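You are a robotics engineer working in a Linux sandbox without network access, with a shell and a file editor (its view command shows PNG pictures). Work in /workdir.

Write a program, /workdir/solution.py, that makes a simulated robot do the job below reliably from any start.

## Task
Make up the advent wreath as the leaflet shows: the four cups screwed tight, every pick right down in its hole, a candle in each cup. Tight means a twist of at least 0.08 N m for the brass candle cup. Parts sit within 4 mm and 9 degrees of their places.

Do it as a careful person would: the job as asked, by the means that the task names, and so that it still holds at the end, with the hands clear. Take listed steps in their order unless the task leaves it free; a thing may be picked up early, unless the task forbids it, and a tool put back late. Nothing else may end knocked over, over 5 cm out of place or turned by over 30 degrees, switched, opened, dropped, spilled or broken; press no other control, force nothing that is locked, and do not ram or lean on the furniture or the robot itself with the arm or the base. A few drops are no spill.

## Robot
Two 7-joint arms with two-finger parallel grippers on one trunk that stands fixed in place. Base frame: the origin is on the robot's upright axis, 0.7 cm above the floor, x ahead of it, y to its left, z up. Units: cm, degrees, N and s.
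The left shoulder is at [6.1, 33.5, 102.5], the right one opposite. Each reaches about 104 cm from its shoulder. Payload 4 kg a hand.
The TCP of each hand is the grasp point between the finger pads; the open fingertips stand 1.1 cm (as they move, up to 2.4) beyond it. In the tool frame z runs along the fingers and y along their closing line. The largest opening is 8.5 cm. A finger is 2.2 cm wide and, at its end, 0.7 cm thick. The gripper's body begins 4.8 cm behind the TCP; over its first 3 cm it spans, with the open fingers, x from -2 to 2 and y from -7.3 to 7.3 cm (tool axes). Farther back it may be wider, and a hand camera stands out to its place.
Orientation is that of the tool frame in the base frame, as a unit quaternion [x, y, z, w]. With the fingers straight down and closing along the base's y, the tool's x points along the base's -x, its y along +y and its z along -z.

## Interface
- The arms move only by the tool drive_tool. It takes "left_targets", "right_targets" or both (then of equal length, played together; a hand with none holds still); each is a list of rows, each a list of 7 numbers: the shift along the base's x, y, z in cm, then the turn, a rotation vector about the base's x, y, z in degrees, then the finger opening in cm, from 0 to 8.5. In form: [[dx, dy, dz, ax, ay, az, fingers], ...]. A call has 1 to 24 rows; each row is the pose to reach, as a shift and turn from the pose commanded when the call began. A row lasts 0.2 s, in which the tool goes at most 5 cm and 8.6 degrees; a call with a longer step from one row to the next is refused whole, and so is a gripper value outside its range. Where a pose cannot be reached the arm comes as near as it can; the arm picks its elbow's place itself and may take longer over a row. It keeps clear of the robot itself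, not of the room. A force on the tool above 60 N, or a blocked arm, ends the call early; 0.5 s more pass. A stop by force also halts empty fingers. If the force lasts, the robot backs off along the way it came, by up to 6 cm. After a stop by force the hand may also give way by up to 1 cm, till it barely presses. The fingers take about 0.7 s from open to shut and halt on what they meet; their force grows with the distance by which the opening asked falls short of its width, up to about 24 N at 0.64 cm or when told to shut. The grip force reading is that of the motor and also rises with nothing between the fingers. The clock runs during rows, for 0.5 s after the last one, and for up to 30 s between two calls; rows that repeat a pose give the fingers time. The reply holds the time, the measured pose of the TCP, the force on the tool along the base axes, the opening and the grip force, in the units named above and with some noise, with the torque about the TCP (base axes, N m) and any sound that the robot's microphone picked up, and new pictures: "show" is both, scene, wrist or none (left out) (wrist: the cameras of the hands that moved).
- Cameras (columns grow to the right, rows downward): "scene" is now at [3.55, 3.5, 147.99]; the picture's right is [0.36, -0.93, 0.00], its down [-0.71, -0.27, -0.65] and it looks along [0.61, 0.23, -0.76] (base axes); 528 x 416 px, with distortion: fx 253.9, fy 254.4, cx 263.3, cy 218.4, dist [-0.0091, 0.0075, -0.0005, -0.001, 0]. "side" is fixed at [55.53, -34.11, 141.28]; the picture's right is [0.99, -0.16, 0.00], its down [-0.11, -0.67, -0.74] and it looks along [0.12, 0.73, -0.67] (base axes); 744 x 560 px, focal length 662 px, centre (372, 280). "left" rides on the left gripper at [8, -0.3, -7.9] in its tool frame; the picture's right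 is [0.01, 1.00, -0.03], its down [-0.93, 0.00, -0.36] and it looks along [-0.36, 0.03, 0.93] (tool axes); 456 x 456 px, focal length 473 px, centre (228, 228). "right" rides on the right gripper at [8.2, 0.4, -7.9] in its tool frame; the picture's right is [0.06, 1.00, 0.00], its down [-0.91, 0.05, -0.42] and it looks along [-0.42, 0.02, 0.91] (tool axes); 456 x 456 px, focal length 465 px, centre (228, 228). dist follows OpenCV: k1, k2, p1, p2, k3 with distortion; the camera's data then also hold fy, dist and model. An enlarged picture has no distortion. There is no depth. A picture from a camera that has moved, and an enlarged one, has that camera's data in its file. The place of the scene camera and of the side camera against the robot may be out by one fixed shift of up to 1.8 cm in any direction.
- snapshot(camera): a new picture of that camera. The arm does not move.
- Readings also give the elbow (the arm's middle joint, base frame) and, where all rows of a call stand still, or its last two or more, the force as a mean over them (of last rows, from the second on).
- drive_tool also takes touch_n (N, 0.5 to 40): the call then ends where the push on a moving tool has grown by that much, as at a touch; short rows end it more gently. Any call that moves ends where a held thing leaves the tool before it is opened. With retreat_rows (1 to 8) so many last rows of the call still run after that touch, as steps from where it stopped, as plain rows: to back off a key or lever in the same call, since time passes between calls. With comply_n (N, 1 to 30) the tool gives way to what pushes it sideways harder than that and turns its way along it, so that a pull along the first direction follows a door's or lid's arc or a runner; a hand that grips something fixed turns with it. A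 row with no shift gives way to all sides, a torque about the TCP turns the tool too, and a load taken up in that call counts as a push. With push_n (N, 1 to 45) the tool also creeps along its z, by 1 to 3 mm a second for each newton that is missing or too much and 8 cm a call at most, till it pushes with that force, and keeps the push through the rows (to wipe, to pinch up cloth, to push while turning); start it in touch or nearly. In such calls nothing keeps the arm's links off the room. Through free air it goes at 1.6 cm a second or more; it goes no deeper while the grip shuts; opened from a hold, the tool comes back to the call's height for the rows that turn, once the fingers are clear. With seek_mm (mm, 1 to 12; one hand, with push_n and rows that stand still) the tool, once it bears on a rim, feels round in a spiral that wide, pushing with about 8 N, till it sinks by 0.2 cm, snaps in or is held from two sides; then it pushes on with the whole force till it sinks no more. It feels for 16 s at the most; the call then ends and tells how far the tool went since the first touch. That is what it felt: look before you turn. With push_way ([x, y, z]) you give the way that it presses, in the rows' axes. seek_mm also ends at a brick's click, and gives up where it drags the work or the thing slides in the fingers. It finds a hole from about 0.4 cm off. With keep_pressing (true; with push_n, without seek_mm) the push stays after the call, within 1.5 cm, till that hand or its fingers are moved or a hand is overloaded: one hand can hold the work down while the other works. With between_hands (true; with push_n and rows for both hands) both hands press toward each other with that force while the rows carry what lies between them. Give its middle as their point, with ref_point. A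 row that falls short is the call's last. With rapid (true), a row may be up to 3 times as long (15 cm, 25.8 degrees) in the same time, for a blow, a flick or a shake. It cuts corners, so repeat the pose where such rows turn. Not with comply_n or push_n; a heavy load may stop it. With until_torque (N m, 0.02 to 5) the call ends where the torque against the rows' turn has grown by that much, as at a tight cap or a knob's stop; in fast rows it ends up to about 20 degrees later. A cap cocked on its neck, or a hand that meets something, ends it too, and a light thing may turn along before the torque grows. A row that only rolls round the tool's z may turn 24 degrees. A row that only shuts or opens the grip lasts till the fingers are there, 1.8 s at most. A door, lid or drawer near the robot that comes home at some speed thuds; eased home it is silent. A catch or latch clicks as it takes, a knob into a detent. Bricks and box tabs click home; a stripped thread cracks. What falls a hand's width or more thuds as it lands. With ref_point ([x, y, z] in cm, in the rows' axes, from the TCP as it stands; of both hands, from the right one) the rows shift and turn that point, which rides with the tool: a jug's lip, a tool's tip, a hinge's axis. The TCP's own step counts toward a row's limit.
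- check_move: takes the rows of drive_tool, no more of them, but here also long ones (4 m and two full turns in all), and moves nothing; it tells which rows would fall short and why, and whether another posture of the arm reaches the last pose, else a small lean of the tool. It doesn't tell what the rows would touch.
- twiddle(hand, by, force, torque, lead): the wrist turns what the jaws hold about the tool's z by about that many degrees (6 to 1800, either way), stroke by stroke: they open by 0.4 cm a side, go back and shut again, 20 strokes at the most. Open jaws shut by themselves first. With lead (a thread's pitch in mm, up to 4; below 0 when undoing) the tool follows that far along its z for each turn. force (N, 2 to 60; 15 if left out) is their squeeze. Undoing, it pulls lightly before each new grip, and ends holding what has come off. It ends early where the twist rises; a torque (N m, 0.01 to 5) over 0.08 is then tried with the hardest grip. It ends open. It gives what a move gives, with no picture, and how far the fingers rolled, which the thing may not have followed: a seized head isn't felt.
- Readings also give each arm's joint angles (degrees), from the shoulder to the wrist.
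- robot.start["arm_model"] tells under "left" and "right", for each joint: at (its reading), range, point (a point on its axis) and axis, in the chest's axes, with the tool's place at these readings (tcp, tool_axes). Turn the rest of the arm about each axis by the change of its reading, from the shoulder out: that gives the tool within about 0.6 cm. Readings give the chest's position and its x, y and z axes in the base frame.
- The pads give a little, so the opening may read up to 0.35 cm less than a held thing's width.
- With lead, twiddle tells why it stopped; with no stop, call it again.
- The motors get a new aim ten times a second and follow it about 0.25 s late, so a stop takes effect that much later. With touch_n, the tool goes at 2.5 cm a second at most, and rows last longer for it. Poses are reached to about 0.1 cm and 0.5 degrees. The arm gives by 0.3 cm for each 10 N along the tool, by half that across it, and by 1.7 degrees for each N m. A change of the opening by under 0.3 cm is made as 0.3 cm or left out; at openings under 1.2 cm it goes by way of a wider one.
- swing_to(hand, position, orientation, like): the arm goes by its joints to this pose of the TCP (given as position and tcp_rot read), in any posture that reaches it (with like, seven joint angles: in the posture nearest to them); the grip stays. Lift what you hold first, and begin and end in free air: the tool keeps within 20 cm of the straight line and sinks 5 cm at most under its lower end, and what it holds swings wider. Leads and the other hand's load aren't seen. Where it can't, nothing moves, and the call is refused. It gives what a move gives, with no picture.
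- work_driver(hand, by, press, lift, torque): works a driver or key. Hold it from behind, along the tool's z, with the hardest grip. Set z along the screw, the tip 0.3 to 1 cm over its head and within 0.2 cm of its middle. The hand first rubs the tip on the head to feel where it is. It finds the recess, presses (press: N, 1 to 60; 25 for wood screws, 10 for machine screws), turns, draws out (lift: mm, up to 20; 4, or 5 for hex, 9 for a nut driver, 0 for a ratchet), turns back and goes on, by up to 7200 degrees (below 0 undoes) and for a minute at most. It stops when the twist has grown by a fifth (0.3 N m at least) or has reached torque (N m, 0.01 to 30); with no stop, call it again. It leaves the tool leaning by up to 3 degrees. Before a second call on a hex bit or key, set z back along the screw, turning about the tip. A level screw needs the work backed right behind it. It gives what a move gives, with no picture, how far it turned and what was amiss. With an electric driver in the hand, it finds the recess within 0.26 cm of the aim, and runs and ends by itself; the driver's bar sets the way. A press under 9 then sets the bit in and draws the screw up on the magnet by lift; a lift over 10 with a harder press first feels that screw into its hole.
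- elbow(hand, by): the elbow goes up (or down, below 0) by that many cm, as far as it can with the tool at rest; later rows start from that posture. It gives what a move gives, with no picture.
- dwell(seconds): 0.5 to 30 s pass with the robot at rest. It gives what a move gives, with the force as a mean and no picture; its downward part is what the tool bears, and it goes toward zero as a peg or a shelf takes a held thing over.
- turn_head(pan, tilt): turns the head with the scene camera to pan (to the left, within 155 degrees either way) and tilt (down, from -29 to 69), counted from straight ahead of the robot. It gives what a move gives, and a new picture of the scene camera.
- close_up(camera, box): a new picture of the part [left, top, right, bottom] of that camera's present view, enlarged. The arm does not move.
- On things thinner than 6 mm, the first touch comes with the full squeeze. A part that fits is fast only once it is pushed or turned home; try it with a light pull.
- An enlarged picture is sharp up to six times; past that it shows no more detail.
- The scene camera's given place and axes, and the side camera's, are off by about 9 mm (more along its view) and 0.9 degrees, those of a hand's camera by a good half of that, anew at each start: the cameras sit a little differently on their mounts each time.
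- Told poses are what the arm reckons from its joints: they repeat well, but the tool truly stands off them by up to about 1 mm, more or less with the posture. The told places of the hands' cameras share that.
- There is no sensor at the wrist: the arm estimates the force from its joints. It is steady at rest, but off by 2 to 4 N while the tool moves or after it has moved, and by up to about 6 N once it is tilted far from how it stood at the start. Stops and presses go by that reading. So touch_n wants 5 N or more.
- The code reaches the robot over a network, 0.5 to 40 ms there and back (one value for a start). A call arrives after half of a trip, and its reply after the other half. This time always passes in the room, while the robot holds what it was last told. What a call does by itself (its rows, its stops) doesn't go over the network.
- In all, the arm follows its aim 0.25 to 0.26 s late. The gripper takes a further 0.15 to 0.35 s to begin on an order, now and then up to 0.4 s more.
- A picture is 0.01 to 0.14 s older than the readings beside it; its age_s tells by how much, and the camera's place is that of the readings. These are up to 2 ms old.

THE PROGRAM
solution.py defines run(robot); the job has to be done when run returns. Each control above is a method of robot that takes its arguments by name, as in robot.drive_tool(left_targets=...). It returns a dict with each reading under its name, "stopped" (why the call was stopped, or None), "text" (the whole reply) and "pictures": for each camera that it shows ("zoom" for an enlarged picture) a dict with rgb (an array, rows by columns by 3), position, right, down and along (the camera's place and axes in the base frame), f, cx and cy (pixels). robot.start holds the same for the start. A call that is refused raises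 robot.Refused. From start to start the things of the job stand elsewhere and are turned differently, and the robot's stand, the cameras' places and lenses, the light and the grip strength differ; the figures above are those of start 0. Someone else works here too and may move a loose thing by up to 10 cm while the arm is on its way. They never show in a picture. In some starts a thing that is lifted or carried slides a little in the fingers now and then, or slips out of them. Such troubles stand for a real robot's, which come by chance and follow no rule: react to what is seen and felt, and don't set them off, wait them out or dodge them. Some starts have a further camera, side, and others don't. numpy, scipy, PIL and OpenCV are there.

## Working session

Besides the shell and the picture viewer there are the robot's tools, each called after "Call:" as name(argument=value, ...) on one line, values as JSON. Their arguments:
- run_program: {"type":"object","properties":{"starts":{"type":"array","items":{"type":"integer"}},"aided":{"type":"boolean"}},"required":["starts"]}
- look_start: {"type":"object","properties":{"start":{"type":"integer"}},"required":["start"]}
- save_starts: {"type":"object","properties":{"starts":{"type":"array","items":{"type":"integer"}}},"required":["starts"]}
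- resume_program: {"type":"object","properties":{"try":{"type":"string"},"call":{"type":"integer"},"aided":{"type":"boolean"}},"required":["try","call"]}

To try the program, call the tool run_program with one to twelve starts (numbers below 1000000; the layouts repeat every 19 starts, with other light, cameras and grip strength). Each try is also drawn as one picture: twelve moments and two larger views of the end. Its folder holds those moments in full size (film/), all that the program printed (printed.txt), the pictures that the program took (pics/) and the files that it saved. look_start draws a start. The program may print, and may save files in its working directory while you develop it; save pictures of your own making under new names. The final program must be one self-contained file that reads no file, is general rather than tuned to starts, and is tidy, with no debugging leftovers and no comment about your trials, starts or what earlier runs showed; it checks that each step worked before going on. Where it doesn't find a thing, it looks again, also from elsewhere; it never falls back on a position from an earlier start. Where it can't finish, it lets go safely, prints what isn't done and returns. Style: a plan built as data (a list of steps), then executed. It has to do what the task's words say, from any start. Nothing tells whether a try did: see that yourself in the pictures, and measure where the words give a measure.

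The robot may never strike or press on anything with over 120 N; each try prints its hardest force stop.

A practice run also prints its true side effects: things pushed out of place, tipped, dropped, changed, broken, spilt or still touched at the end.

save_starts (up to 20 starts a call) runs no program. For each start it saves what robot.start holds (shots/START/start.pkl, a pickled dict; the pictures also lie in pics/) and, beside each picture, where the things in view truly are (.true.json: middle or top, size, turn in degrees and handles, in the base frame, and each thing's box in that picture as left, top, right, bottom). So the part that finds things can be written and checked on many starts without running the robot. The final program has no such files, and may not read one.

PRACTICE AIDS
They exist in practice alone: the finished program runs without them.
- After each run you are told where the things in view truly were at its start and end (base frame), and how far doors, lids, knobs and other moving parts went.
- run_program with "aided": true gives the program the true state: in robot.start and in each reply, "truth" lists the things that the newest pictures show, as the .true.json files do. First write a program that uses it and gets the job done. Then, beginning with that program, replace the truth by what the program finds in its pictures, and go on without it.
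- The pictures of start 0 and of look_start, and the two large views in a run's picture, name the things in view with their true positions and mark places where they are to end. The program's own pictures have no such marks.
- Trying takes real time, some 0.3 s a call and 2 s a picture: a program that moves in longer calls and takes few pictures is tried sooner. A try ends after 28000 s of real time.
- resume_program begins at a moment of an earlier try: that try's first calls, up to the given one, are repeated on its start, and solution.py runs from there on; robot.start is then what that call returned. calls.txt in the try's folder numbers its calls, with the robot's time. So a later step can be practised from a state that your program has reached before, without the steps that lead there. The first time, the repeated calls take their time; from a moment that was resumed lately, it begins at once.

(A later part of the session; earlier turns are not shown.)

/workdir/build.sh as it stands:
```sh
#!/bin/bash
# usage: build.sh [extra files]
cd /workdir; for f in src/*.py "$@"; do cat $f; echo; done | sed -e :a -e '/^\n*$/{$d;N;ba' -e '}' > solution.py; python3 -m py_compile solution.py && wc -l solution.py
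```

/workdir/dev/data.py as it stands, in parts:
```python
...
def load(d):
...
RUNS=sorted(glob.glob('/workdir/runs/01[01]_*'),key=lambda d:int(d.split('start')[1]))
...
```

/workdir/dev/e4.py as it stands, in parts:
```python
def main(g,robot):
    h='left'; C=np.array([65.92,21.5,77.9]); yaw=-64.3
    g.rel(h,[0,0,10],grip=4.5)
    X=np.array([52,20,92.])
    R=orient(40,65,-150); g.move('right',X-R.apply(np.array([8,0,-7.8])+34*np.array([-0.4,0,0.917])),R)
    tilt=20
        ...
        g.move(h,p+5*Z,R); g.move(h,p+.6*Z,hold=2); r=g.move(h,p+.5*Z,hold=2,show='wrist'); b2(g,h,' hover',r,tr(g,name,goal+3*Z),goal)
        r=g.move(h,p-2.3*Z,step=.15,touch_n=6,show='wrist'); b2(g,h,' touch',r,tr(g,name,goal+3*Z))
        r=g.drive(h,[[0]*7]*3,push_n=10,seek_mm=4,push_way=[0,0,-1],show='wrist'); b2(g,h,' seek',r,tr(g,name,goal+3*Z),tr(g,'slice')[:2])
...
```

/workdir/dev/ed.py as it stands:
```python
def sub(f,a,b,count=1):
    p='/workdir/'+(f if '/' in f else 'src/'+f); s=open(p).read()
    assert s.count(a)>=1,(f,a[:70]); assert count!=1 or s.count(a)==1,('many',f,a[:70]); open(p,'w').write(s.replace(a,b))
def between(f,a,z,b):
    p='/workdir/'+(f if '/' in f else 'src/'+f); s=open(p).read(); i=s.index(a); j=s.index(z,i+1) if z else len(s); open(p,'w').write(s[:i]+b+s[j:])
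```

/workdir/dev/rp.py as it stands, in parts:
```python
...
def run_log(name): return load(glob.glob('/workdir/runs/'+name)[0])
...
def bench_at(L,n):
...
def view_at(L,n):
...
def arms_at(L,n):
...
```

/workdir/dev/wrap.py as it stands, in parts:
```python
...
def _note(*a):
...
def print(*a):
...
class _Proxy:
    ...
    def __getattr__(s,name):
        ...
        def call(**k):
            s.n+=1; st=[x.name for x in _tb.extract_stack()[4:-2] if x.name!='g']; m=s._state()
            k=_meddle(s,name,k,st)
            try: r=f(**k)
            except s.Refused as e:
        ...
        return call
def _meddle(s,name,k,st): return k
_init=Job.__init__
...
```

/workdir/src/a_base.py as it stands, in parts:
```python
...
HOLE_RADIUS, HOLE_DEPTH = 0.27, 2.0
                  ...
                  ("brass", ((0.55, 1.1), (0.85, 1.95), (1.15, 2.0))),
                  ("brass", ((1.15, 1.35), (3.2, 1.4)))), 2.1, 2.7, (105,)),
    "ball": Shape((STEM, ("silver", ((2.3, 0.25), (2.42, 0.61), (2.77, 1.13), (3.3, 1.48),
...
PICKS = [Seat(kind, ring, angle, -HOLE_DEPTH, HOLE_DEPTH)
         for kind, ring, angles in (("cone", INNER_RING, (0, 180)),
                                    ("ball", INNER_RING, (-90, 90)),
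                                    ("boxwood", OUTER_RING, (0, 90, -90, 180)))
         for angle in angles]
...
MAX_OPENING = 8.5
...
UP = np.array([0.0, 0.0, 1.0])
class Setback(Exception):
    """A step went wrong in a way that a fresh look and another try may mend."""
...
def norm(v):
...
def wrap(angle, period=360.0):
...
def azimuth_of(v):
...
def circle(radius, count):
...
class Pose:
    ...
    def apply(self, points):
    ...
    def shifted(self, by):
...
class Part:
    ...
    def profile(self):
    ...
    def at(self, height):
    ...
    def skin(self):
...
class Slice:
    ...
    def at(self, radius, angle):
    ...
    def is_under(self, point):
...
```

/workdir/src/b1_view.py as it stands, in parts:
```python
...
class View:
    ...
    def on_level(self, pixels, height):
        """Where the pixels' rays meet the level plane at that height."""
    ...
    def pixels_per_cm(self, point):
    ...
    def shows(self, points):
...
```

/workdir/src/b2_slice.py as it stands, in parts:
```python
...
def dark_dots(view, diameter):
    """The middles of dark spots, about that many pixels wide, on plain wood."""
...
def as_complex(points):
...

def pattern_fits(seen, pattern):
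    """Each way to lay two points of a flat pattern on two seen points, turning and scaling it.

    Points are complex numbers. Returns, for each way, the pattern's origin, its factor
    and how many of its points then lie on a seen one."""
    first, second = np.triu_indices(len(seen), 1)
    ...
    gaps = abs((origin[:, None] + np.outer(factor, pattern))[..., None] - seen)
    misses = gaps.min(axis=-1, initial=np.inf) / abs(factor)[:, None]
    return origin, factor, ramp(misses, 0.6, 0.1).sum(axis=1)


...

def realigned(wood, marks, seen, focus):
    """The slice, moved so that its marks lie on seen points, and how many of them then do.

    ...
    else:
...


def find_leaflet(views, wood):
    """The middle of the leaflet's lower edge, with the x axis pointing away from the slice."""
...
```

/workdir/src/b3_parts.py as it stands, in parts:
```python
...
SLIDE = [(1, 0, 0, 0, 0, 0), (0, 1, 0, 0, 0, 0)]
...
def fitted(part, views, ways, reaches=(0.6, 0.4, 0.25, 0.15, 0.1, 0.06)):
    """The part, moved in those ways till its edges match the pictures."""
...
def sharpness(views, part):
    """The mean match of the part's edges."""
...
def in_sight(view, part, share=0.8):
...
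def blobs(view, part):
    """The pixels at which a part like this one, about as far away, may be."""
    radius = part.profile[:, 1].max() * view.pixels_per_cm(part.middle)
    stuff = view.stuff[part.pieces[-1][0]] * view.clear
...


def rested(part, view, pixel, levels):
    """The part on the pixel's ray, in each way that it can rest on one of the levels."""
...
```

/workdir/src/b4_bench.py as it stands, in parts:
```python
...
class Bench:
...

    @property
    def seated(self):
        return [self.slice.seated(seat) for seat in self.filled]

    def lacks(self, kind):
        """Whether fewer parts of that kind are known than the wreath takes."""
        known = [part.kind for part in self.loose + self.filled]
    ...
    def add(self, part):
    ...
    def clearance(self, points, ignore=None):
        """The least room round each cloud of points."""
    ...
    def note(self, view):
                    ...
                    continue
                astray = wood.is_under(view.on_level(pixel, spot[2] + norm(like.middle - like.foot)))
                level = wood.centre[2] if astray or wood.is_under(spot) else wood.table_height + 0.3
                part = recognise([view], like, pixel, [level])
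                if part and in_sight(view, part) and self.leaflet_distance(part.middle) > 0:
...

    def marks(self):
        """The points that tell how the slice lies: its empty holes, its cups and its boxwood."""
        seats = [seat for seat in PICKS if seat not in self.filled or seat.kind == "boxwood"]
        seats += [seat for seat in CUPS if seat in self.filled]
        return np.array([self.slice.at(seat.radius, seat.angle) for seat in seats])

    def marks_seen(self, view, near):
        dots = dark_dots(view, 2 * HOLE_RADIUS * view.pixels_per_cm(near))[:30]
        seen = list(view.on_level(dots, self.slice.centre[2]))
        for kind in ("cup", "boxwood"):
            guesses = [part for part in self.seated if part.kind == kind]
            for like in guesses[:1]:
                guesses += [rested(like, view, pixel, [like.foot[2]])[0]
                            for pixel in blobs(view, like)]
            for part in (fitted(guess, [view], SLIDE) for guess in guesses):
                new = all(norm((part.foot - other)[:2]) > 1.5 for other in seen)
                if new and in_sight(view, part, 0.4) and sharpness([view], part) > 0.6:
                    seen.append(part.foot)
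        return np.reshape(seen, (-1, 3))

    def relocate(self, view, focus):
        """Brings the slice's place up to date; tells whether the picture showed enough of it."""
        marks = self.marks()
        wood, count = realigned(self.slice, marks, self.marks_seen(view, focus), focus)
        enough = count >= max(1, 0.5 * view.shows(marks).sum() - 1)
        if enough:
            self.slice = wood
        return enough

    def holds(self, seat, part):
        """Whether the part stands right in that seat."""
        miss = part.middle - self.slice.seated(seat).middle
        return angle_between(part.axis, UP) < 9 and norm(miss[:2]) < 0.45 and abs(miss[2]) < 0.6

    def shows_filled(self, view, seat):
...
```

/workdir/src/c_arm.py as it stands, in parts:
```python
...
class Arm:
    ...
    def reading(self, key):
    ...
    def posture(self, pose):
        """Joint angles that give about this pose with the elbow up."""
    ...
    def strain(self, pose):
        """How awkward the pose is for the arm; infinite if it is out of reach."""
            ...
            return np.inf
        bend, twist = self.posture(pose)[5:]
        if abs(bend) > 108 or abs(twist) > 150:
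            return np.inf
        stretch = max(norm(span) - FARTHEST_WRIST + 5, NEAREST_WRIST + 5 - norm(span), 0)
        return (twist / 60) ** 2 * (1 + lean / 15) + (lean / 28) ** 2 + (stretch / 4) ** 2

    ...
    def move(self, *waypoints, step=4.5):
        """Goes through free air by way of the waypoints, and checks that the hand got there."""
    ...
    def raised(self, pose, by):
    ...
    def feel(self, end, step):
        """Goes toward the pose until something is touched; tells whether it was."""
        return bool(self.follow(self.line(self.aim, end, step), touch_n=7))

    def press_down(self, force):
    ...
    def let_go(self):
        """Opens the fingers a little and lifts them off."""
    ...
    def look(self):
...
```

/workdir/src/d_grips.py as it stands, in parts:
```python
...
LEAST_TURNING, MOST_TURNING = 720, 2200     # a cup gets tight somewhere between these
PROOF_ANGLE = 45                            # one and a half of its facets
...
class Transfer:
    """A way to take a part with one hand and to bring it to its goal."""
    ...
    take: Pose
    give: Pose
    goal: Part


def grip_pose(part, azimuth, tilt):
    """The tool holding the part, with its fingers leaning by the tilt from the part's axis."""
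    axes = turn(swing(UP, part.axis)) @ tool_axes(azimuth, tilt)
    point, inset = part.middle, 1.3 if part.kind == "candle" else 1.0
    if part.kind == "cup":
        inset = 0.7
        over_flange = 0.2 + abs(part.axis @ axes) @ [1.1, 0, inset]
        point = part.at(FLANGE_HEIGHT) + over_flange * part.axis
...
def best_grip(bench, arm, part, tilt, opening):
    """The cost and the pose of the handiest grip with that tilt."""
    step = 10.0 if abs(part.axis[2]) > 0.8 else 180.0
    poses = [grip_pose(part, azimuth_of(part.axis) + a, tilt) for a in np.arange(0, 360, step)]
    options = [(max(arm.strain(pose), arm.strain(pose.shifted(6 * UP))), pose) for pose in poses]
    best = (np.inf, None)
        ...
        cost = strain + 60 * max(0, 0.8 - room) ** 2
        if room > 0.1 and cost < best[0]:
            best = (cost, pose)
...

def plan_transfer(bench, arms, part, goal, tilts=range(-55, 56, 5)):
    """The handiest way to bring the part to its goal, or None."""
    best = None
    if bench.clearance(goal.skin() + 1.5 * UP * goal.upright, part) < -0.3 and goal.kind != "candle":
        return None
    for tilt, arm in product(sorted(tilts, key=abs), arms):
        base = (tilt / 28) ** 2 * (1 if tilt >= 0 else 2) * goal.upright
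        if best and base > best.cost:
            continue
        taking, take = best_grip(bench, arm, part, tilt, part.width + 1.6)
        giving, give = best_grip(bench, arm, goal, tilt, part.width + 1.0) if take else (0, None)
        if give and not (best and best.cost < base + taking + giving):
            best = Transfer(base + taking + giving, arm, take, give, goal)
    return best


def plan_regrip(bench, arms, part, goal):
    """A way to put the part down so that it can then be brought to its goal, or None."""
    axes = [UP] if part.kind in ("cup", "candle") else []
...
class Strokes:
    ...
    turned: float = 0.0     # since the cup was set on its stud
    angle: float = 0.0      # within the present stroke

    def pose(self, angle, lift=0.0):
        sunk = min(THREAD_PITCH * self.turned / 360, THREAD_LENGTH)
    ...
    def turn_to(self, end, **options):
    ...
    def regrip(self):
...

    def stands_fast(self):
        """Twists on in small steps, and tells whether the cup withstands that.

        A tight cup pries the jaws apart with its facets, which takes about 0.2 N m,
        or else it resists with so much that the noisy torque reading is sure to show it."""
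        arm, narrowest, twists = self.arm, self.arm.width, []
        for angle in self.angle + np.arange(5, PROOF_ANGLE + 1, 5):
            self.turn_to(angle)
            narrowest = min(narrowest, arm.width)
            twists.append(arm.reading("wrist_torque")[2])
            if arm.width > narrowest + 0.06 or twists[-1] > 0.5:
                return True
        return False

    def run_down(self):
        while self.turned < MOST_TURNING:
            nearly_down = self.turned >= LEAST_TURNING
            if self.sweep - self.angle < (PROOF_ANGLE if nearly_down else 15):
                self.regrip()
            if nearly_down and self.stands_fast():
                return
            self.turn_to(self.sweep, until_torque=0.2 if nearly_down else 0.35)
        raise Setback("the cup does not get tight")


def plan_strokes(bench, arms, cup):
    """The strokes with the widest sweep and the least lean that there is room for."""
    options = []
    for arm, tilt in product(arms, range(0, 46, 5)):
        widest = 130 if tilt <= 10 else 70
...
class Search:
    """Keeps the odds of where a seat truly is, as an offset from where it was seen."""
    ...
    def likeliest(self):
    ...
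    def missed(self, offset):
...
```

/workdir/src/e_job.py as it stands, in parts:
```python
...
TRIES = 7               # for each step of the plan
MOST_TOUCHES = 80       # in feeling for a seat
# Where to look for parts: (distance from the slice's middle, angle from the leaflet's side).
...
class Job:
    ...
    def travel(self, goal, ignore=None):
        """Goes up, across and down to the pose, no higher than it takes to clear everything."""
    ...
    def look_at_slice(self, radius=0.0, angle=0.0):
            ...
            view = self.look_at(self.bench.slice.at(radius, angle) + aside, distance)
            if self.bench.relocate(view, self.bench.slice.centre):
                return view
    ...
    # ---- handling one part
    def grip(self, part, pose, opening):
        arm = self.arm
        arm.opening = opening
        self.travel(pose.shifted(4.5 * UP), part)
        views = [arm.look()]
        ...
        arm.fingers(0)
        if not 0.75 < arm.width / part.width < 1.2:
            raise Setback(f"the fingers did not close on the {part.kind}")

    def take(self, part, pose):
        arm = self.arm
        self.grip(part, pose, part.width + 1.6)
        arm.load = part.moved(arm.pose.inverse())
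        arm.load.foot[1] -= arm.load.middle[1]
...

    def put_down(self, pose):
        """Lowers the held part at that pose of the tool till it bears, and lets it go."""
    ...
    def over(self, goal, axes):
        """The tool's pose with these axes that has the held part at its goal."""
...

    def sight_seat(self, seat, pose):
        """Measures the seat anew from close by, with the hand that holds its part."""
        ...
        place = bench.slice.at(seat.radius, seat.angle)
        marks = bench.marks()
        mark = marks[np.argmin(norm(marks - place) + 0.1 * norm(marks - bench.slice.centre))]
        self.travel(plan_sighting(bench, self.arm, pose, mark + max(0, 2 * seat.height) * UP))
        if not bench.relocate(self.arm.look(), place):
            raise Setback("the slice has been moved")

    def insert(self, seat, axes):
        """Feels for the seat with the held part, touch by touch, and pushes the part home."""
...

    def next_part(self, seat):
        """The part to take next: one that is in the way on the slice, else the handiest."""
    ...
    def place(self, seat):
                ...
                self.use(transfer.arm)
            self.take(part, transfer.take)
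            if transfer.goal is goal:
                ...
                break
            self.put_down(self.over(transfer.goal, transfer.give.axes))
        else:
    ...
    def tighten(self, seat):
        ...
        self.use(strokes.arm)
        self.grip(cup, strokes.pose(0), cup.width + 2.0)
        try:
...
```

```bash
cd /workdir && cp solution.py dev/sol_014.py && cat > solution.py <<'EOF'
import numpy as np
from scipy.spatial.transform import Rotation as R
def run(robot):
    r=robot.start; h='right' if r['right_width']<6 else 'left'
    def drive(rows,**k):
        nonlocal r
        r=robot.drive_tool(**{h+'_targets':[[0,0,float(z),0,0,0,0] for z in rows]},**k); return r
    def state():
        s=robot.snapshot(camera=h); p=np.array(r[h+'_position']); A=R.from_quat(r[h+'_tcp_rot']).as_matrix()
        return [(np.round((np.array(t['centre'])-p)@A,2).tolist(),t['tilt']) for t in s['truth'] if 'boxwood' in t['name'] and np.linalg.norm(np.array(t['centre'])-p)<6]
    print(h,state()); z0=r[h+'_position'][2]
    for name,step,tn,ret in (('slow5',0.05,5,0),('mid5ret',0.1,5,2),('fast7ret',0.15,7,2),('fast7',0.15,7,0)):
        zs=[]; t0=r['time_s']
        for i in range(8):
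            rows=list(-np.arange(1,int(1.0/step)+1)*step)
            k=dict(touch_n=tn)
            if ret: rows+=[rows[-1]+0.3]*ret; k['retreat_rows']=ret
            drive(rows,**k); zs.append((round(r[h+'_position'][2]-z0,2),r[h+'_ft_force'][2]))
            if i==0: print('  ',r['stopped'])
            dz=z0-r[h+'_position'][2]; drive([dz,dz])
        print(name,zs,state(),'t %.1f'%((r['time_s']-t0)/8))
EOF
```

```text
(no output)
```

Call:
resume_program(try="014_start17", call=549, aided=true)

```text
start 17: the program ran to its end; ended at 1197 s after 69 calls; force stops 0; side effects: aw green2 is still touched; picture: runs/015_start17/film.png
truly, at the start (base frame, cm): large birch slice middle [68.8, -1.1, 77.6], turned -25.0 degrees; tall red candle middle [43.7, 13.9, 80.8], turned 134.0 degrees; tall red candle middle [45.7, 20.6, 80.8], turned -102.0 degrees; tall red candle middle [47.7, 27.2, 80.8], turned 29.0 degrees; tall red candle middle [49.7, 33.8, 80.8], turned -178.0 degrees; silver ball pick middle [46.3, 3.8, 78.1], turned -1.0 degrees; boxwood pick middle [72.3, -23.3, 78.1], turned 42.0 degrees; frosted cone pick middle [50.0, 9.6, 78.4], turned -166.0 degrees; boxwood pick middle [78.3, -18.4, 78.1], turned 162.0 degrees; silver ball pick middle [57.7, 11.5, 77.5], turned 152.0 degrees; boxwood pick middle [84.3, -13.5, 78.1], turned -105.0 degrees; frosted cone pick middle [57.4, 21.4, 78.4], turned -73.0 degrees; boxwood pick middle [90.3, -8.7, 78.1], turned 26.0 degrees; brass candle cup middle [50.7, -4.8, 76.3], turned -39.0 degrees; brass candle cup middle [54.5, -9.6, 76.3], turned -39.0 degrees; brass candle cup middle [59.9, -13.9, 76.3], turned -33.0 degrees
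truly, at the end (base frame, cm): large birch slice middle [68.7, -1.0, 77.6], turned -27.0 degrees; tall red candle middle [43.7, 13.9, 80.8], turned 134.0 degrees; tall red candle middle [45.7, 20.6, 80.8], turned -102.0 degrees; tall red candle middle [47.7, 27.2, 80.8], turned 29.0 degrees; tall red candle middle [49.7, 33.8, 80.8], turned -178.0 degrees; silver ball pick middle [71.5, -2.4, 80.4], turned 9.0 degrees; boxwood pick middle [72.6, 6.4, 80.4], turned 63.0 degrees; frosted cone pick middle [70.2, 1.7, 80.7], turned -167.0 degrees; boxwood pick middle [61.3, 2.8, 80.4], turned 152.0 degrees; silver ball pick middle [66.0, 0.4, 80.4], turned 172.0 degrees; boxwood pick middle [76.2, -4.8, 82.8], turned -92.0 degrees; frosted cone pick middle [67.3, -3.8, 80.7], turned -95.0 degrees; boxwood pick middle [90.4, -8.7, 78.1], turned 26.0 degrees; brass candle cup middle [75.9, 1.3, 81.3], turned 22.0 degrees; brass candle cup middle [66.5, 6.2, 81.3], turned 36.0 degrees; brass candle cup middle [71.0, -8.2, 81.3], turned 21.0 degrees
right [([-0.32, 0.14, 2.45], 4)]
   stopped in row 19 (right hand): the force on the tool changed by as much as was asked; the commanded pose now lies on the row's line, as far along as the tool got
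slow5 [(-0.4, -0.1), (-0.42, 0.5), (-0.43, 0.2), (-0.42, 0.3), (-0.4, 0.1), (-0.41, 0.4), (-0.4, 1.2), (-0.42, 0.6)] [([-0.35, 0.12, 2.45], 4)] t 4.6
   None
mid5ret [(-0.13, -1.0), (-0.1, 0.0), (-0.11, -0.6), (-0.11, -0.3), (-0.09, -0.8), (-0.12, -1.5), (-0.09, -0.5), (-0.1, -1.4)] [([-0.32, 0.12, 2.48], 4)] t 4.1
   None
fast7ret [(-0.11, 0.2), (-0.41, 0.7), (-0.4, 3.0), (-0.42, 0.1), (-0.4, 2.2), (-0.08, -0.5), (-0.41, 0.8), (-0.41, 0.3)] [([-0.37, 0.12, 2.44], 4)] t 3.4
   stopped in row 6 (right hand): the force on the tool changed by as much as was asked; the commanded pose now lies on the row's line, as far along as the tool got
fast7 [(-0.4, 0.2), (-0.41, 0.3), (-0.41, 5.1), (-0.48, -0.6), (-0.42, 5.0), (-0.44, 0.5), (-0.43, 5.0), (-0.44, 0.3)] [([-0.42, 0.09, 2.37], 7)] t 2.7
```

```bash
cd /workdir && grep -l -i "slip\|left the tool" runs/*/printed.txt | head -20; grep -i "slip\|left the tool" runs/0{0,10,11,13,14}*/printed.txt | cut -c1-220 | head -12; cat dev/t_slip.py | head -30
```

```text
runs/010_start3/printed.txt
runs/011_start10/printed.txt
runs/011_start14/printed.txt
runs/011_start9/printed.txt
runs/010_start3/printed.txt:  SETBACK the cup slipped out of the fingers stopped in row 13 (left hand): the held thing left the tool; the commanded pose is now the measured one {'name': 'brass candle cup', 'centre': [57.
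runs/011_start10/printed.txt:  SETBACK the cup slipped out of the fingers stopped in row 4 (left hand): the held thing left the tool; the commanded pose is now the measured one {'name': 'brass candle cup', 'centre': [56.
runs/011_start14/printed.txt:  SETBACK the cup slipped out of the fingers None {'name': 'brass candle cup', 'centre': [53.6, 2.1, 74.7], 'size': [3.9, 3.9, 3.1], 'yaw': -160.0, 'tilt': 0, 'foot_top_z': [73.2, 76.3]} [arr
runs/011_start9/printed.txt:  SETBACK the boxwood slipped out of the fingers None {'name': 'boxwood pick', 'centre': [87.2, 9.3, 78.3], 'size': [4.5, 4.3, 5.7], 'yaw': 124.0, 'tilt': 3, 'foot_top_z': [75.3, 81.3]} [array
from core import *
for d in RUNS:
    L=load(d)
    for n,l in enumerate(L):
        s=l['reply'].get('stopped')
        if s and 'left the tool' in s:
            g=max(m for m in range(n) if L[m]['mark'].get('phase')=='gripped'); h=l['mark']['arm']; i=l['mark']['part']
            print(d[-8:],n,l['mark']['phase'],i,'dt',round(l['reply']['time_s']-L[g]['state']['time_s'],1),'moved',np.array(l['state'][h+'_position'])-L[g]['state'][h+'_position'],'w',l['state'][h+'_width'],repr(s))
            print('   ',l['reply']['text'][:300].replace('\n',' | '))
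import collections
C=collections.Counter()
import re
for d in RUNS:
    for l in load(d):
        s=l['reply'].get('stopped') or l['reply'].get('refused')
        if s: C[re.sub(r'[\d.]+','#',s)[:150]]+=1
for k,v in C.most_common(): print(v,k)
print(load(RUNS[0])[50]['reply'].keys())
```

```bash
cd /workdir/dev && cat > t1.py <<'EOF'
from data import *
for d in RUNS:
    L=load(d); held=None
    for n,l in enumerate(L):
        s=l['reply'].get('stopped') or ''
        if 'left the tool' in s:
            g=max(m for m in range(n) if L[m]['mark'].get('phase')=='gripped'); h=l['mark']['arm']; i=l['mark']['part']
            print(d[-8:],n,l['mark']['phase'],i,'dt',round(l['reply']['time_s']-L[g]['state']['time_s'],1),'moved',np.array(l['state'][h+'_position'])-L[g]['state'][h+'_position'],'w',l['state'][h+'_width'],'t',l['reply']['time_s'])
EOF
python3 t1.py; cd ..; grep -B3 -i "slip" runs/01{0,1}*/printed.txt | cut -c1-330; grep PRINT runs/013*/notes.txt | cut -c1-150 | head -20
```

```text
0_start3 150 carry2 15 dt 4.8 moved [5.12 9.1  9.76] w 0.0 t 307.3
1_start4 132 screw 14 dt 25.4 moved [19.39  8.15  4.91] w 2.65 t 261.6
1_start9 362 carry 12 dt 1.2 moved [0.07 0.09 3.23] w 3.39 t 696.2
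_start10 50 gauge 13 dt 3.0 moved [-0.01  0.   18.26] w 0.0 t 89.4
runs/010_start3/printed.txt-  end [ 0.02 -0.03 -0.04] 0 [0.1 0.8 0.9] 293.1
runs/010_start3/printed.txt-15 cup [53.1  3.6 73.3] left tilt 5 [  2.52 -12.49 115.16   1.03 260.  ] t 293.1
runs/010_start3/printed.txt-  width 2.660683760683761
runs/010_start3/printed.txt:  SETBACK the cup slipped out of the fingers stopped in row 13 (left hand): the held thing left the tool; the commanded pose is now the measured one {'name': 'brass candle cup', 'centre': [57.3, 10.9, 80.3], 'size': [4.3, 4.3, 3.4], 'yaw': -21.0, 'tilt': 2, 'foot_top_z': [78.5, 82.1]} [array([ 38.2,  
--
runs/011_start10/printed.txt-  swing right [ 14.5  21.  -24.1  75.4   8.4  85.3 142.1]
runs/011_start10/printed.txt-13 cup [51.   21.8  74.07] left tilt 15 [  5.56 -14.37  43.1    1.33 120.  ] t 77.2
runs/011_start10/printed.txt-  width 2.7657142857142856
runs/011_start10/printed.txt:  SETBACK the cup slipped out of the fingers stopped in row 4 (left hand): the held thing left the tool; the commanded pose is now the measured one {'name': 'brass candle cup', 'centre': [56.6, 21.3, 75.9], 'size': [3.8, 3.8, 3.1], 'yaw': 25.0, 'tilt': 44, 'foot_top_z': [73.0, 78.9]} [array([  7.8,  
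--
runs/011_start14/printed.txt-   stroke 12 3 1090 True [71.3, -11.6, 79.6] 39.0 [67.4, -5.4] -103.0 [-0.1 -1.6 -1.4] [0.42 0.09 0.03] 2.69
runs/011_start14/printed.txt-  end [0.   0.04 0.02] 0 [ 0.  -2.8 -0.7] 340.5
runs/011_start14/printed.txt-15 cup [53.1  -4.9  73.15] right tilt 0 [  2.31  31.2  160.79   1.   260.  ] t 340.5
runs/011_start14/printed.txt:  SETBACK the cup slipped out of the fingers None {'name': 'brass candle cup', 'centre': [53.6, 2.1, 74.7], 'size': [3.9, 3.9, 3.1], 'yaw': -160.0, 'tilt': 0, 'foot_top_z': [73.2, 76.3]} [array([  2.5,   1.7,   9. , 110.1,  -0.6,  58.4,   1.7]), array([ 23.7,  50.8, -12.3,  83.8,  12.9,  46.8,  -8.8]
--
runs/011_start9/printed.txt-  end [ 0.01 -0.02  0.16] 0 [-0.2  0.1  2.9] 685.9
runs/011_start9/printed.txt-12 boxwood [87.2   9.1  75.51] left tilt 30 [  2.25 -16.75  -9.61   3.87   0.92] t 685.9
runs/011_start9/printed.txt-  width 4.370925110132159
runs/011_start9/printed.txt:  SETBACK the boxwood slipped out of the fingers None {'name': 'boxwood pick', 'centre': [87.2, 9.3, 78.3], 'size': [4.5, 4.3, 5.7], 'yaw': 124.0, 'tilt': 3, 'foot_top_z': [75.3, 81.3]} [array([-58. ,  61. , -91.4,  94.5,  -1.1,  54.7,  71.6]), array([ -3.4,   2.4,   2.9, 109. ,  -0.6,  58.8,   1.6])]
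runs/013_start0/notes.txt: 144  335.4 PRINT tighten: the cup at -45 degrees does not get tight
runs/013_start0/notes.txt: 422 1019.3 PRINT tighten: the cup at 135 degrees does not get tight
runs/013_start0/notes.txt: 669 1476.6 PRINT place: the slice has been moved
runs/013_start0/notes.txt: 690 1519.5 PRINT place: the slice has been moved
runs/013_start0/notes.txt: 835 1776.8 PRINT The wreath is made up.
runs/013_start1/notes.txt: 163  377.8 PRINT tighten: the cup at -45 degrees does not get tight
runs/013_start1/notes.txt: 204  473.7 PRINT tighten: the cup at -45 degrees does not get tight
runs/013_start1/notes.txt: 414  947.2 PRINT place: the cup has been moved
runs/013_start1/notes.txt: 584 1302.5 PRINT place: the slice has been moved
runs/013_start1/notes.txt: 731 1567.9 PRINT place: the slice has been moved
runs/013_start1/notes.txt: 754 1617.6 PRINT place: the slice has been moved
runs/013_start1/notes.txt: 777 1667.4 PRINT place: the slice has been moved
runs/013_start1/notes.txt: 800 1717.6 PRINT place: the slice has been moved
runs/013_start1/notes.txt: 823 1768.3 PRINT place: the slice has been moved
runs/013_start1/notes.txt: 846 1818.7 PRINT place: the slice has been moved
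runs/013_start1/notes.txt: 869 1869.2 PRINT place: the slice has been moved
runs/013_start1/notes.txt: 875 1884.9 PRINT Not done: place the boxwood at -90 degrees
runs/013_start1/notes.txt: 875 1884.9 PRINT Not done: place the boxwood at 180 degrees
runs/013_start1/notes.txt: 875 1884.9 PRINT Not done: place the candle at -45 degrees
runs/013_start1/notes.txt: 875 1884.9 PRINT Not done: place the candle at 45 degrees
```

```bash
cd /workdir/dev && cat > t2.py <<'EOF'
from ed import *
# 1 tightness baseline
sub('c_arm.py','''    @property
    def held(self):''','''    @property
    def twist(self):
        return self.reading("wrist_torque")[2]

    @property
    def held(self):''')
sub('d_grips.py','''    angle: float = 0.0      # within the present stroke
''','''    angle: float = 0.0      # within the present stroke
    idle_twists: list = field(default_factory=list)     # torque readings with no load
''')
between('d_grips.py','    def stands_fast','def plan_strokes','''    def stands_fast(self):
        """Twists on in small steps, and tells whether the cup withstands that.

        A tight cup pries the jaws apart with its facets, which takes about 0.2 N m,
        or else it resists with so much that the noisy torque reading is sure to show it."""
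        arm, narrowest, twists = self.arm, self.arm.width, []
        for angle in self.angle + np.arange(5, PROOF_ANGLE + 1, 5):
            self.turn_to(angle)
            narrowest = min(narrowest, arm.width)
            twists.append(arm.twist)
            if arm.width > narrowest + 0.06 or sum(twists[-3:] - np.median(self.idle_twists)) > 1:
                return True
        self.idle_twists += twists
        return False

    def run_down(self):
        while self.turned < MOST_TURNING:
            nearly_down = self.turned >= LEAST_TURNING
            if self.sweep - self.angle < (PROOF_ANGLE if nearly_down else 15):
                self.regrip()
            self.idle_twists.append(self.arm.twist)
            if nearly_down and self.stands_fast():
                return
            self.turn_to(self.sweep, until_torque=0.2 if nearly_down else 0.35)
            self.idle_twists += [self.arm.twist] * (self.turned < LEAST_TURNING)
        raise Setback("the cup does not get tight")


''')
# 2 grips
sub('d_grips.py','''    step = 10.0 if abs(part.axis[2]) > 0.8 else 180.0
    poses = [grip_pose(part, azimuth_of(part.axis) + a, tilt) for a in np.arange(0, 360, step)]
''','''    first, step = (bench.slice.yaw, 9) if abs(part.axis[2]) > 0.8 else (azimuth_of(part.axis), 180)
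    poses = [grip_pose(part, first + angle, tilt) for angle in range(0, 360, step)]
''')
sub('d_grips.py','if room > 0.1 and cost < best[0]:','if room > -0.1 and cost < best[0]:')
# 3 parked hand
sub('c_arm.py','''        bend, twist = self.posture(pose)[5:]
        if abs(bend) > 108 or abs(twist) > 150:
            return np.inf
''','''        bend, twist = self.posture(pose)[5:]
        from_other_hand = np.array([pose.place, pose.wrist])[:, :2] - self.home.place[:2] * [1, -1]
        if abs(bend) > 108 or abs(twist) > 150 or norm(from_other_hand).min() < 19:
            return np.inf
''')
# 4 marks
sub('b2_slice.py','def pattern_fits(seen, pattern):','def pattern_fits(seen, pattern, alike=True):')
sub('b2_slice.py','''    and how many of its points then lie on a seen one."""''','''    and how many of its points then lie on a seen one that is alike."""''')
sub('b2_slice.py','gaps.min(axis=-1, initial=np.inf) / abs','gaps.min(axis=-1, where=alike, initial=np.inf) / abs')
between('b2_slice.py','def realigned','def find_leaflet','''def realigned(wood, marks, seen, alike, focus):
    """The slice, moved so that its marks lie on seen points, and how many of them then do.

    The marks near the focus count most."""
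    marks, seen, focus = (as_complex(points - wood.centre) for points in (marks, seen, focus))
    origin, factor, hits = pattern_fits(seen, marks, alike)
    hits[(abs(abs(factor) - 1) > 0.05) | (abs(np.angle(factor)) > np.pi / 4) | (hits < 2.7)] = 0
    pairs = alike & (abs(marks[:, None] - seen) < 0.8)
    if hits.max(initial=0) > pairs.sum():
        moved = origin[hits.argmax()] + factor[hits.argmax()] * marks
        pairs = alike & (abs(moved[:, None] - seen) < 0.8)
    if not pairs.any():
        return wood, 0
    marks, seen = marks[pairs.nonzero()[0]], seen[pairs.nonzero()[1]]
    angle = np.angle(1 + np.vdot(marks - marks.mean(), seen - seen.mean()))
    shift = np.average(seen - np.exp(1j * angle) * marks, weights=1 / (4 + abs(marks - focus) ** 2))
    centre = wood.centre + [shift.real, shift.imag, 0]
    return Slice(centre, wood.yaw + np.degrees(angle), wood.scale), len(marks)


''')
between('b4_bench.py','    def marks(self)','    def holds','''    def marks(self):
        """The kinds and places of what tells how the slice lies: empty holes, cups and boxwood."""
        marks = [("hole", seat) for seat in PICKS if seat not in self.filled]
        marks += [(seat.kind, seat) for seat in self.filled if seat.kind in ("cup", "boxwood")]
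        return [(kind, self.slice.at(seat.radius, seat.angle)) for kind, seat in marks]

    def marks_seen(self, view, near):
        dots = dark_dots(view, 2 * HOLE_RADIUS * view.pixels_per_cm(near))[:30]
        seen = [("hole", place) for place in view.on_level(dots, self.slice.centre[2])]
        for kind in ("cup", "boxwood"):
            guesses = [part for part in self.seated if part.kind == kind]
            for like in guesses[:1]:
                guesses += [rested(like, view, pixel, [like.foot[2]])[0]
                            for pixel in blobs(view, like)]
            for part in (fitted(guess, [view], SLIDE) for guess in guesses):
                new = all(norm(part.foot - place) > 1.5 for other, place in seen if other == kind)
                if new and in_sight(view, part, 0.4) and sharpness([view], part) > 0.6:
                    seen.append((kind, part.foot))
        return seen

    def relocate(self, view, focus, reach):
        """Brings the slice's place up to date; tells whether it was seen within that reach."""
        (kinds, marks), (seen_kinds, seen) = [
            (np.array([kind for kind, _ in found], str),
             np.reshape([place for _, place in found], (-1, 3)))
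            for found in (self.marks(), self.marks_seen(view, focus))]
        wood, count = realigned(self.slice, marks, seen, kinds[:, None] == seen_kinds, focus)
        found = (count >= max(1, 0.5 * view.shows(marks).sum() - 1)
                 and norm(wood.centre - self.slice.centre) < reach)
        if found:
            self.slice = wood
        return found

''')
sub('e_job.py','if self.bench.relocate(view, self.bench.slice.centre):','if self.bench.relocate(view, self.bench.slice.centre, 15):')
sub('e_job.py','marks = bench.marks()','marks = np.array([mark for _, mark in bench.marks()])')
sub('e_job.py','if not bench.relocate(self.arm.look(), place):','if not bench.relocate(self.arm.look(), place, 2):')
# 5 insert
sub('c_arm.py','touch_n=7','touch_n=6')
between('e_job.py','    def insert(','    def next_part','''    def probe(self, pose, hover, lowest):
        """Lowers the tool gently between these heights over the pose; tells where it stops."""
        arm = self.arm
        start = pose.shifted(hover * UP)
        arm.move(arm.pose.shifted(max(0, (start.place - arm.pose.place)[2]) * UP), start)
        arm.feel(pose.shifted(lowest * UP), 0.07)
        return (arm.held.foot - pose.apply(arm.load.foot))[2]

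    def insert(self, seat, axes):
        """Feels for the seat with the held part, touch by touch, and pushes the part home."""
        arm, goal = self.arm, self.bench.slice.seated(seat)
        home, rim, sink = self.over(goal, axes), goal.scale * seat.depth, 0.8
        hover, search = rim + 0.7, Search(np.cross(UP, axes[:, 1]), norm(goal.middle - goal.foot))
        self.travel(home.shifted((rim + 2.0) * UP))
        if seat.kind == "cup":
            # A cup sinks only a little onto its stud, so the stud's top is felt first, off centre.
            rim, sink = self.probe(home.shifted(0.55 * axes[:, 1]), hover, rim - 0.9), 0.32
        for _ in range(MOST_TOUCHES):
            aim = home.shifted(search.likeliest())
            height = self.probe(aim, hover, rim - sink - 0.15)
            if height < rim - sink:
                break
            search.missed(arm.held.foot - goal.foot)
            hover = max(rim, height) + 0.35
        else:
            raise Setback(f"{seat} does not go in")
        arm.feel(aim.shifted(-0.8 * UP), 0.15)
        if seat.kind != "cup" and (arm.held.foot - goal.foot)[2] > 0.3:
            arm.press_down(14)
            if (arm.held.foot - goal.foot)[2] > 0.8:
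                raise Setback(f"{seat} does not go right down")

''')
sub('e_job.py','MOST_TOUCHES = 80','MOST_TOUCHES = 50')
sub('a_base.py','2.1, 2.7, (105,)),','2.1, 2.7, (105, 45, 175)),')
EOF
python3 t2.py; cd ..; ./build.sh dev/wrap.py; python3 dev/lint.py; grep -h " insert" runs/014*/notes.txt | grep -v cup | sed 's/.*the \([a-z]*\) at.*off \[\(.*\)\] f.*/\1 \2/' | awk '{print $1,$4}' | sort | awk '{a[$1]=a[$1]" "$2} END{for(k in a) print k,a[k]}'
```

```text
1709 solution.py
undefined set()
unused ['run']
long [786, 1084]
boxwood  -0.02 0.03 0.06 0.06 0.06 0.07 0.11 0.11 0.11 0.12 0.15 0.15 0.16 0.16 0.17 0.17 0.18 0.18 0.19 0.19 0.21 0.23 0.25 0.29 0.29 0.29 0.3 0.32 0.33 0.35 0.35 0.39
ball  -0.01 -0.01 -0.01 -0.01 -0.02 -0.03 -0.12 -0.16 -0.17 -0.2 -0.22 -0.39 0.01 0.04 0.05 0.05 0.11
candle  -0. -0.01 -0.06 -0.07 -0.07 -0.1 0.03 0.03 0.03 0.04 0.04 0.05 0.07 0.08 0.08 0.08 0.08 0.09 0.1 0.1 0.11 0.11 0.13 0.16 0.17 0.17 0.18 0.19 0.19 0.2 0.23 0.47
cone  -0.02 -0.04 -0.07 -0.12 -0.12 -0.15 -0.18 0.01 0.03 0.04 0.05 0.06 0.06 0.1 0.16 0.16 0.18 0.23
708  (
730  (
```

```bash
cd /workdir/dev && cat > t2.py <<'EOF'
from ed import *
sub('d_grips.py','''    give: Pose
    goal: Part

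''','''    give: Pose
    width: float
    goal: Part


def by_flange(part, tilt):
    """Fingers that come from a cup's underside can only take it by its flange."""
    return part.kind == "cup" and abs(tilt) > 115

''')
sub('d_grips.py','over_flange = 0.2 + abs(part.axis @ axes) @ [1.1, 0, inset]','over_flange = 0 if by_flange(part, tilt) else 0.2 + abs(part.axis @ axes) @ [1.1, 0, inset]')
between('d_grips.py','def plan_transfer','def plan_regrip','''def plan_transfer(bench, arms, part, goal, tilts=range(-55, 56, 5)):
    """The handiest way to bring the part to its goal, or None."""
    best = None
    if bench.clearance(goal.skin() + 2.2 * UP * goal.upright, part) < -0.3:
        return None
    for tilt, arm in product(sorted(tilts, key=abs), arms):
        base = (tilt / 28) ** 2 * (1 if tilt >= 0 else 2) * goal.upright
        if best and base > best.cost:
            continue
        width = 2 * part.radius if by_flange(part, tilt) else part.width
        taking, take = best_grip(bench, arm, part, tilt, width + 1.6)
        giving, give = best_grip(bench, arm, goal, tilt, width + 1.0) if take else (0, None)
        if give and not (best and best.cost < base + taking + giving):
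            best = Transfer(base + taking + giving, arm, take, give, width, goal)
    return best


''')
sub('a_base.py','''    @property
    def width(self):''','''    @property
    def radius(self):
        return self.profile[:, 1].max()

    @property
    def width(self):''')
sub('b3_parts.py','part.profile[:, 1].max() * view','part.radius * view')
sub('e_job.py','''    def grip(self, part, pose, opening):
        arm = self.arm
        arm.opening = opening
''','''    def grip(self, part, pose, width):
        arm = self.arm
        arm.opening = width + 1.6
''')
sub('e_job.py','if not 0.75 < arm.width / part.width < 1.2:','if not 0.75 < arm.width / width < 1.2:')
sub('e_job.py','''    def take(self, part, pose):
        arm = self.arm
        self.grip(part, pose, part.width + 1.6)
''','''    def take(self, part, transfer):
        arm = self.arm
        self.grip(part, transfer.take, transfer.width)
''')
sub('e_job.py','self.take(part, transfer.take)','self.take(part, transfer)')
sub('e_job.py','self.grip(cup, strokes.pose(0), cup.width + 2.0)','self.grip(cup, strokes.pose(0), cup.width)')
between('e_job.py','    def put_down(self','    def sight_seat','''    def over(self, place, axes):
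        """The tool's pose with these axes that has the held part's foot at that place."""
        return Pose(place - axes @ self.arm.load.foot, axes)

    def put_down(self, *poses):
        """Sets the held part down at the first of these poses of the tool that it goes down to."""
        arm = self.arm
        for pose in poses:
            self.travel(pose.shifted(3 * UP))
            arm.feel(pose.shifted(-0.5 * UP), 0.15)
            if (arm.pose.place - pose.place)[2] < 1:
                break
        self.bench.add(arm.held)
        arm.let_go()

    def put_down_here(self):
        arm = self.arm
        if arm.load:
            drop = arm.held.skin()[:, 2].min() - self.bench.slice.table_height
            arm.feel(arm.pose.shifted(-drop * UP), 0.3)
            arm.let_go()

    def empty_hand(self):
        """Puts a held part back where it was taken, or else on a spare spot."""
        arm = self.arm
        if arm.load:
            spares = [self.over(spot, self.source.axes) for spot in self.bench.spare_spots
                      if self.bench.clearance(spot + circle(2.5, 8) + 2 * UP) > 1]
            arm.move(arm.raised(arm.pose, 3), step=1)
            self.put_down(self.source, *[pose for pose in spares if np.isfinite(arm.strain(pose))])
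        elif arm.opening < MAX_OPENING:
            arm.let_go()

''')
sub('e_job.py','self.over(goal, axes)','self.over(goal.foot, axes)')
sub('e_job.py','self.over(transfer.goal, transfer.give.axes)','self.over(transfer.goal.foot, transfer.give.axes)')
sub('dev/wrap.py','''            k=_meddle(s,name,k,st)
            try: r=f(**k)''','''            try: r=_meddle(s,name,k,st) or f(**k)''')
sub('dev/wrap.py','def _meddle(s,name,k,st): return k','def _meddle(s,name,k,st): return None')
open('/workdir/dev/drops.py','w').write('''
_DROP={}
def _meddle(s,name,k,st):
    j=s.job
    if name!='drive_tool' or not j or not j.arm.load or 'sight_seat' not in st: return None
    if not _DROP:
        rng=_DROP['rng']=np.random.default_rng(int(j.bench.slice.centre[0]*1000))
        _DROP.update(cup=[rng.integers(0,2),rng.integers(2,5)],ball=[rng.integers(0,3)],cone=[rng.integers(0,3)],boxwood=[rng.integers(0,6)],candle=[rng.integers(0,6)])
    kind=j.arm.load.kind; _DROP[kind]=[x-1 for x in _DROP[kind]]
    if -1 not in _DROP[kind]: return None
    key=j.arm.name+'_targets'; rows=k[key]; i=int(_DROP['rng'].integers(0,max(1,len(rows)-3)))
    rows=[list(r) for r in rows[:i+4]]
    for r in rows[i:]: r[6]=j.arm.width+1.0
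    s._r.drive_tool(**{key:rows}); s._r.drive_tool(**{key:[[0,0,z,0,0,0,rows[-1][6]] for z in (2,4)]})
    r=s._r.drive_tool(**{key:[[0]*7]}); r['stopped']='the held thing left the tool'
    _note('DROP',kind,np.array(r[j.arm.name+'_position'])-4*UP)
    return r
''')
EOF
python3 t2.py; cd ..; ./build.sh dev/wrap.py; python3 dev/lint.py; cd dev; cat > t1.py <<'EOF'
from rp import *
import collections
# replay all relocations of run 014 with the new code
for d in sorted(glob.glob('/workdir/runs/014*')):
    L=load(d); bad=[]; N=0
    for n,l in enumerate(L[:-1]):
        if l['name']=='snapshot' and ('sight_seat' in l['stack'] or 'look_at_slice' in l['stack']):
            b=bench_at(L,n); v=view_at(L,n); ok=b.relocate(v,b.slice.centre,15); N+=1
            nxt=Slice(*L[n+1]['mark']['slice'])
            if not ok or norm(b.slice.centre-nxt.centre)>0.15: bad.append((n,ok,b.slice.centre-nxt.centre))
    print(d[-7:],N,bad)
L=run_log('014_start7'); b=bench_at(L,447); arms=arms_at(L,446); p=[p for p in b.loose if p.kind=='ball'][0]
t=plan_transfer(b,arms,p,b.slice.seated(PICKS[3])); print(t and (t.cost,t.give))
EOF
time python3 t1.py
```

```text
1727 solution.py
undefined set()
unused ['run']
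long [790]
start11 45 [(729, np.True_, array([-13.15,   7.62,   0.  ])), (738, np.False_, array([13.18, -7.51,  0.  ]))]
start13 24 []
start17 54 []
_start2 43 []
_start4 41 []
_start5 41 []
_start6 41 []
_start7 29 []
_start8 41 []
_start9 42 []
(np.float64(20.446478844673468), Pose(place=array([72.96,  8.02, 80.85]), axes=array([[ 0.96, -0.25,  0.08],
       [-0.25, -0.97, -0.02],
       [ 0.09,  0.  , -1.  ]])))
real	1m56.005s
user	1m53.494s
sys	0m1.800s
```

```bash
cd /workdir/dev && python3 - <<'EOF'
from ed import *
sub('b4_bench.py','''                astray = wood.is_under(view.on_level(pixel, spot[2] + norm(like.middle - like.foot)))
                level = wood.centre[2] if astray or wood.is_under(spot) else wood.table_height + 0.3
''','''                higher = view.on_level(pixel, spot[2] + norm(like.middle - like.foot))
                on_slice = wood.is_under(spot) or wood.is_under(higher)
                level = wood.centre[2] if on_slice else wood.table_height + 0.3
''')
EOF
cd ..; ./build.sh dev/wrap.py; python3 dev/lint.py
```

```text
1728 solution.py
undefined set()
unused ['run']
long []
```

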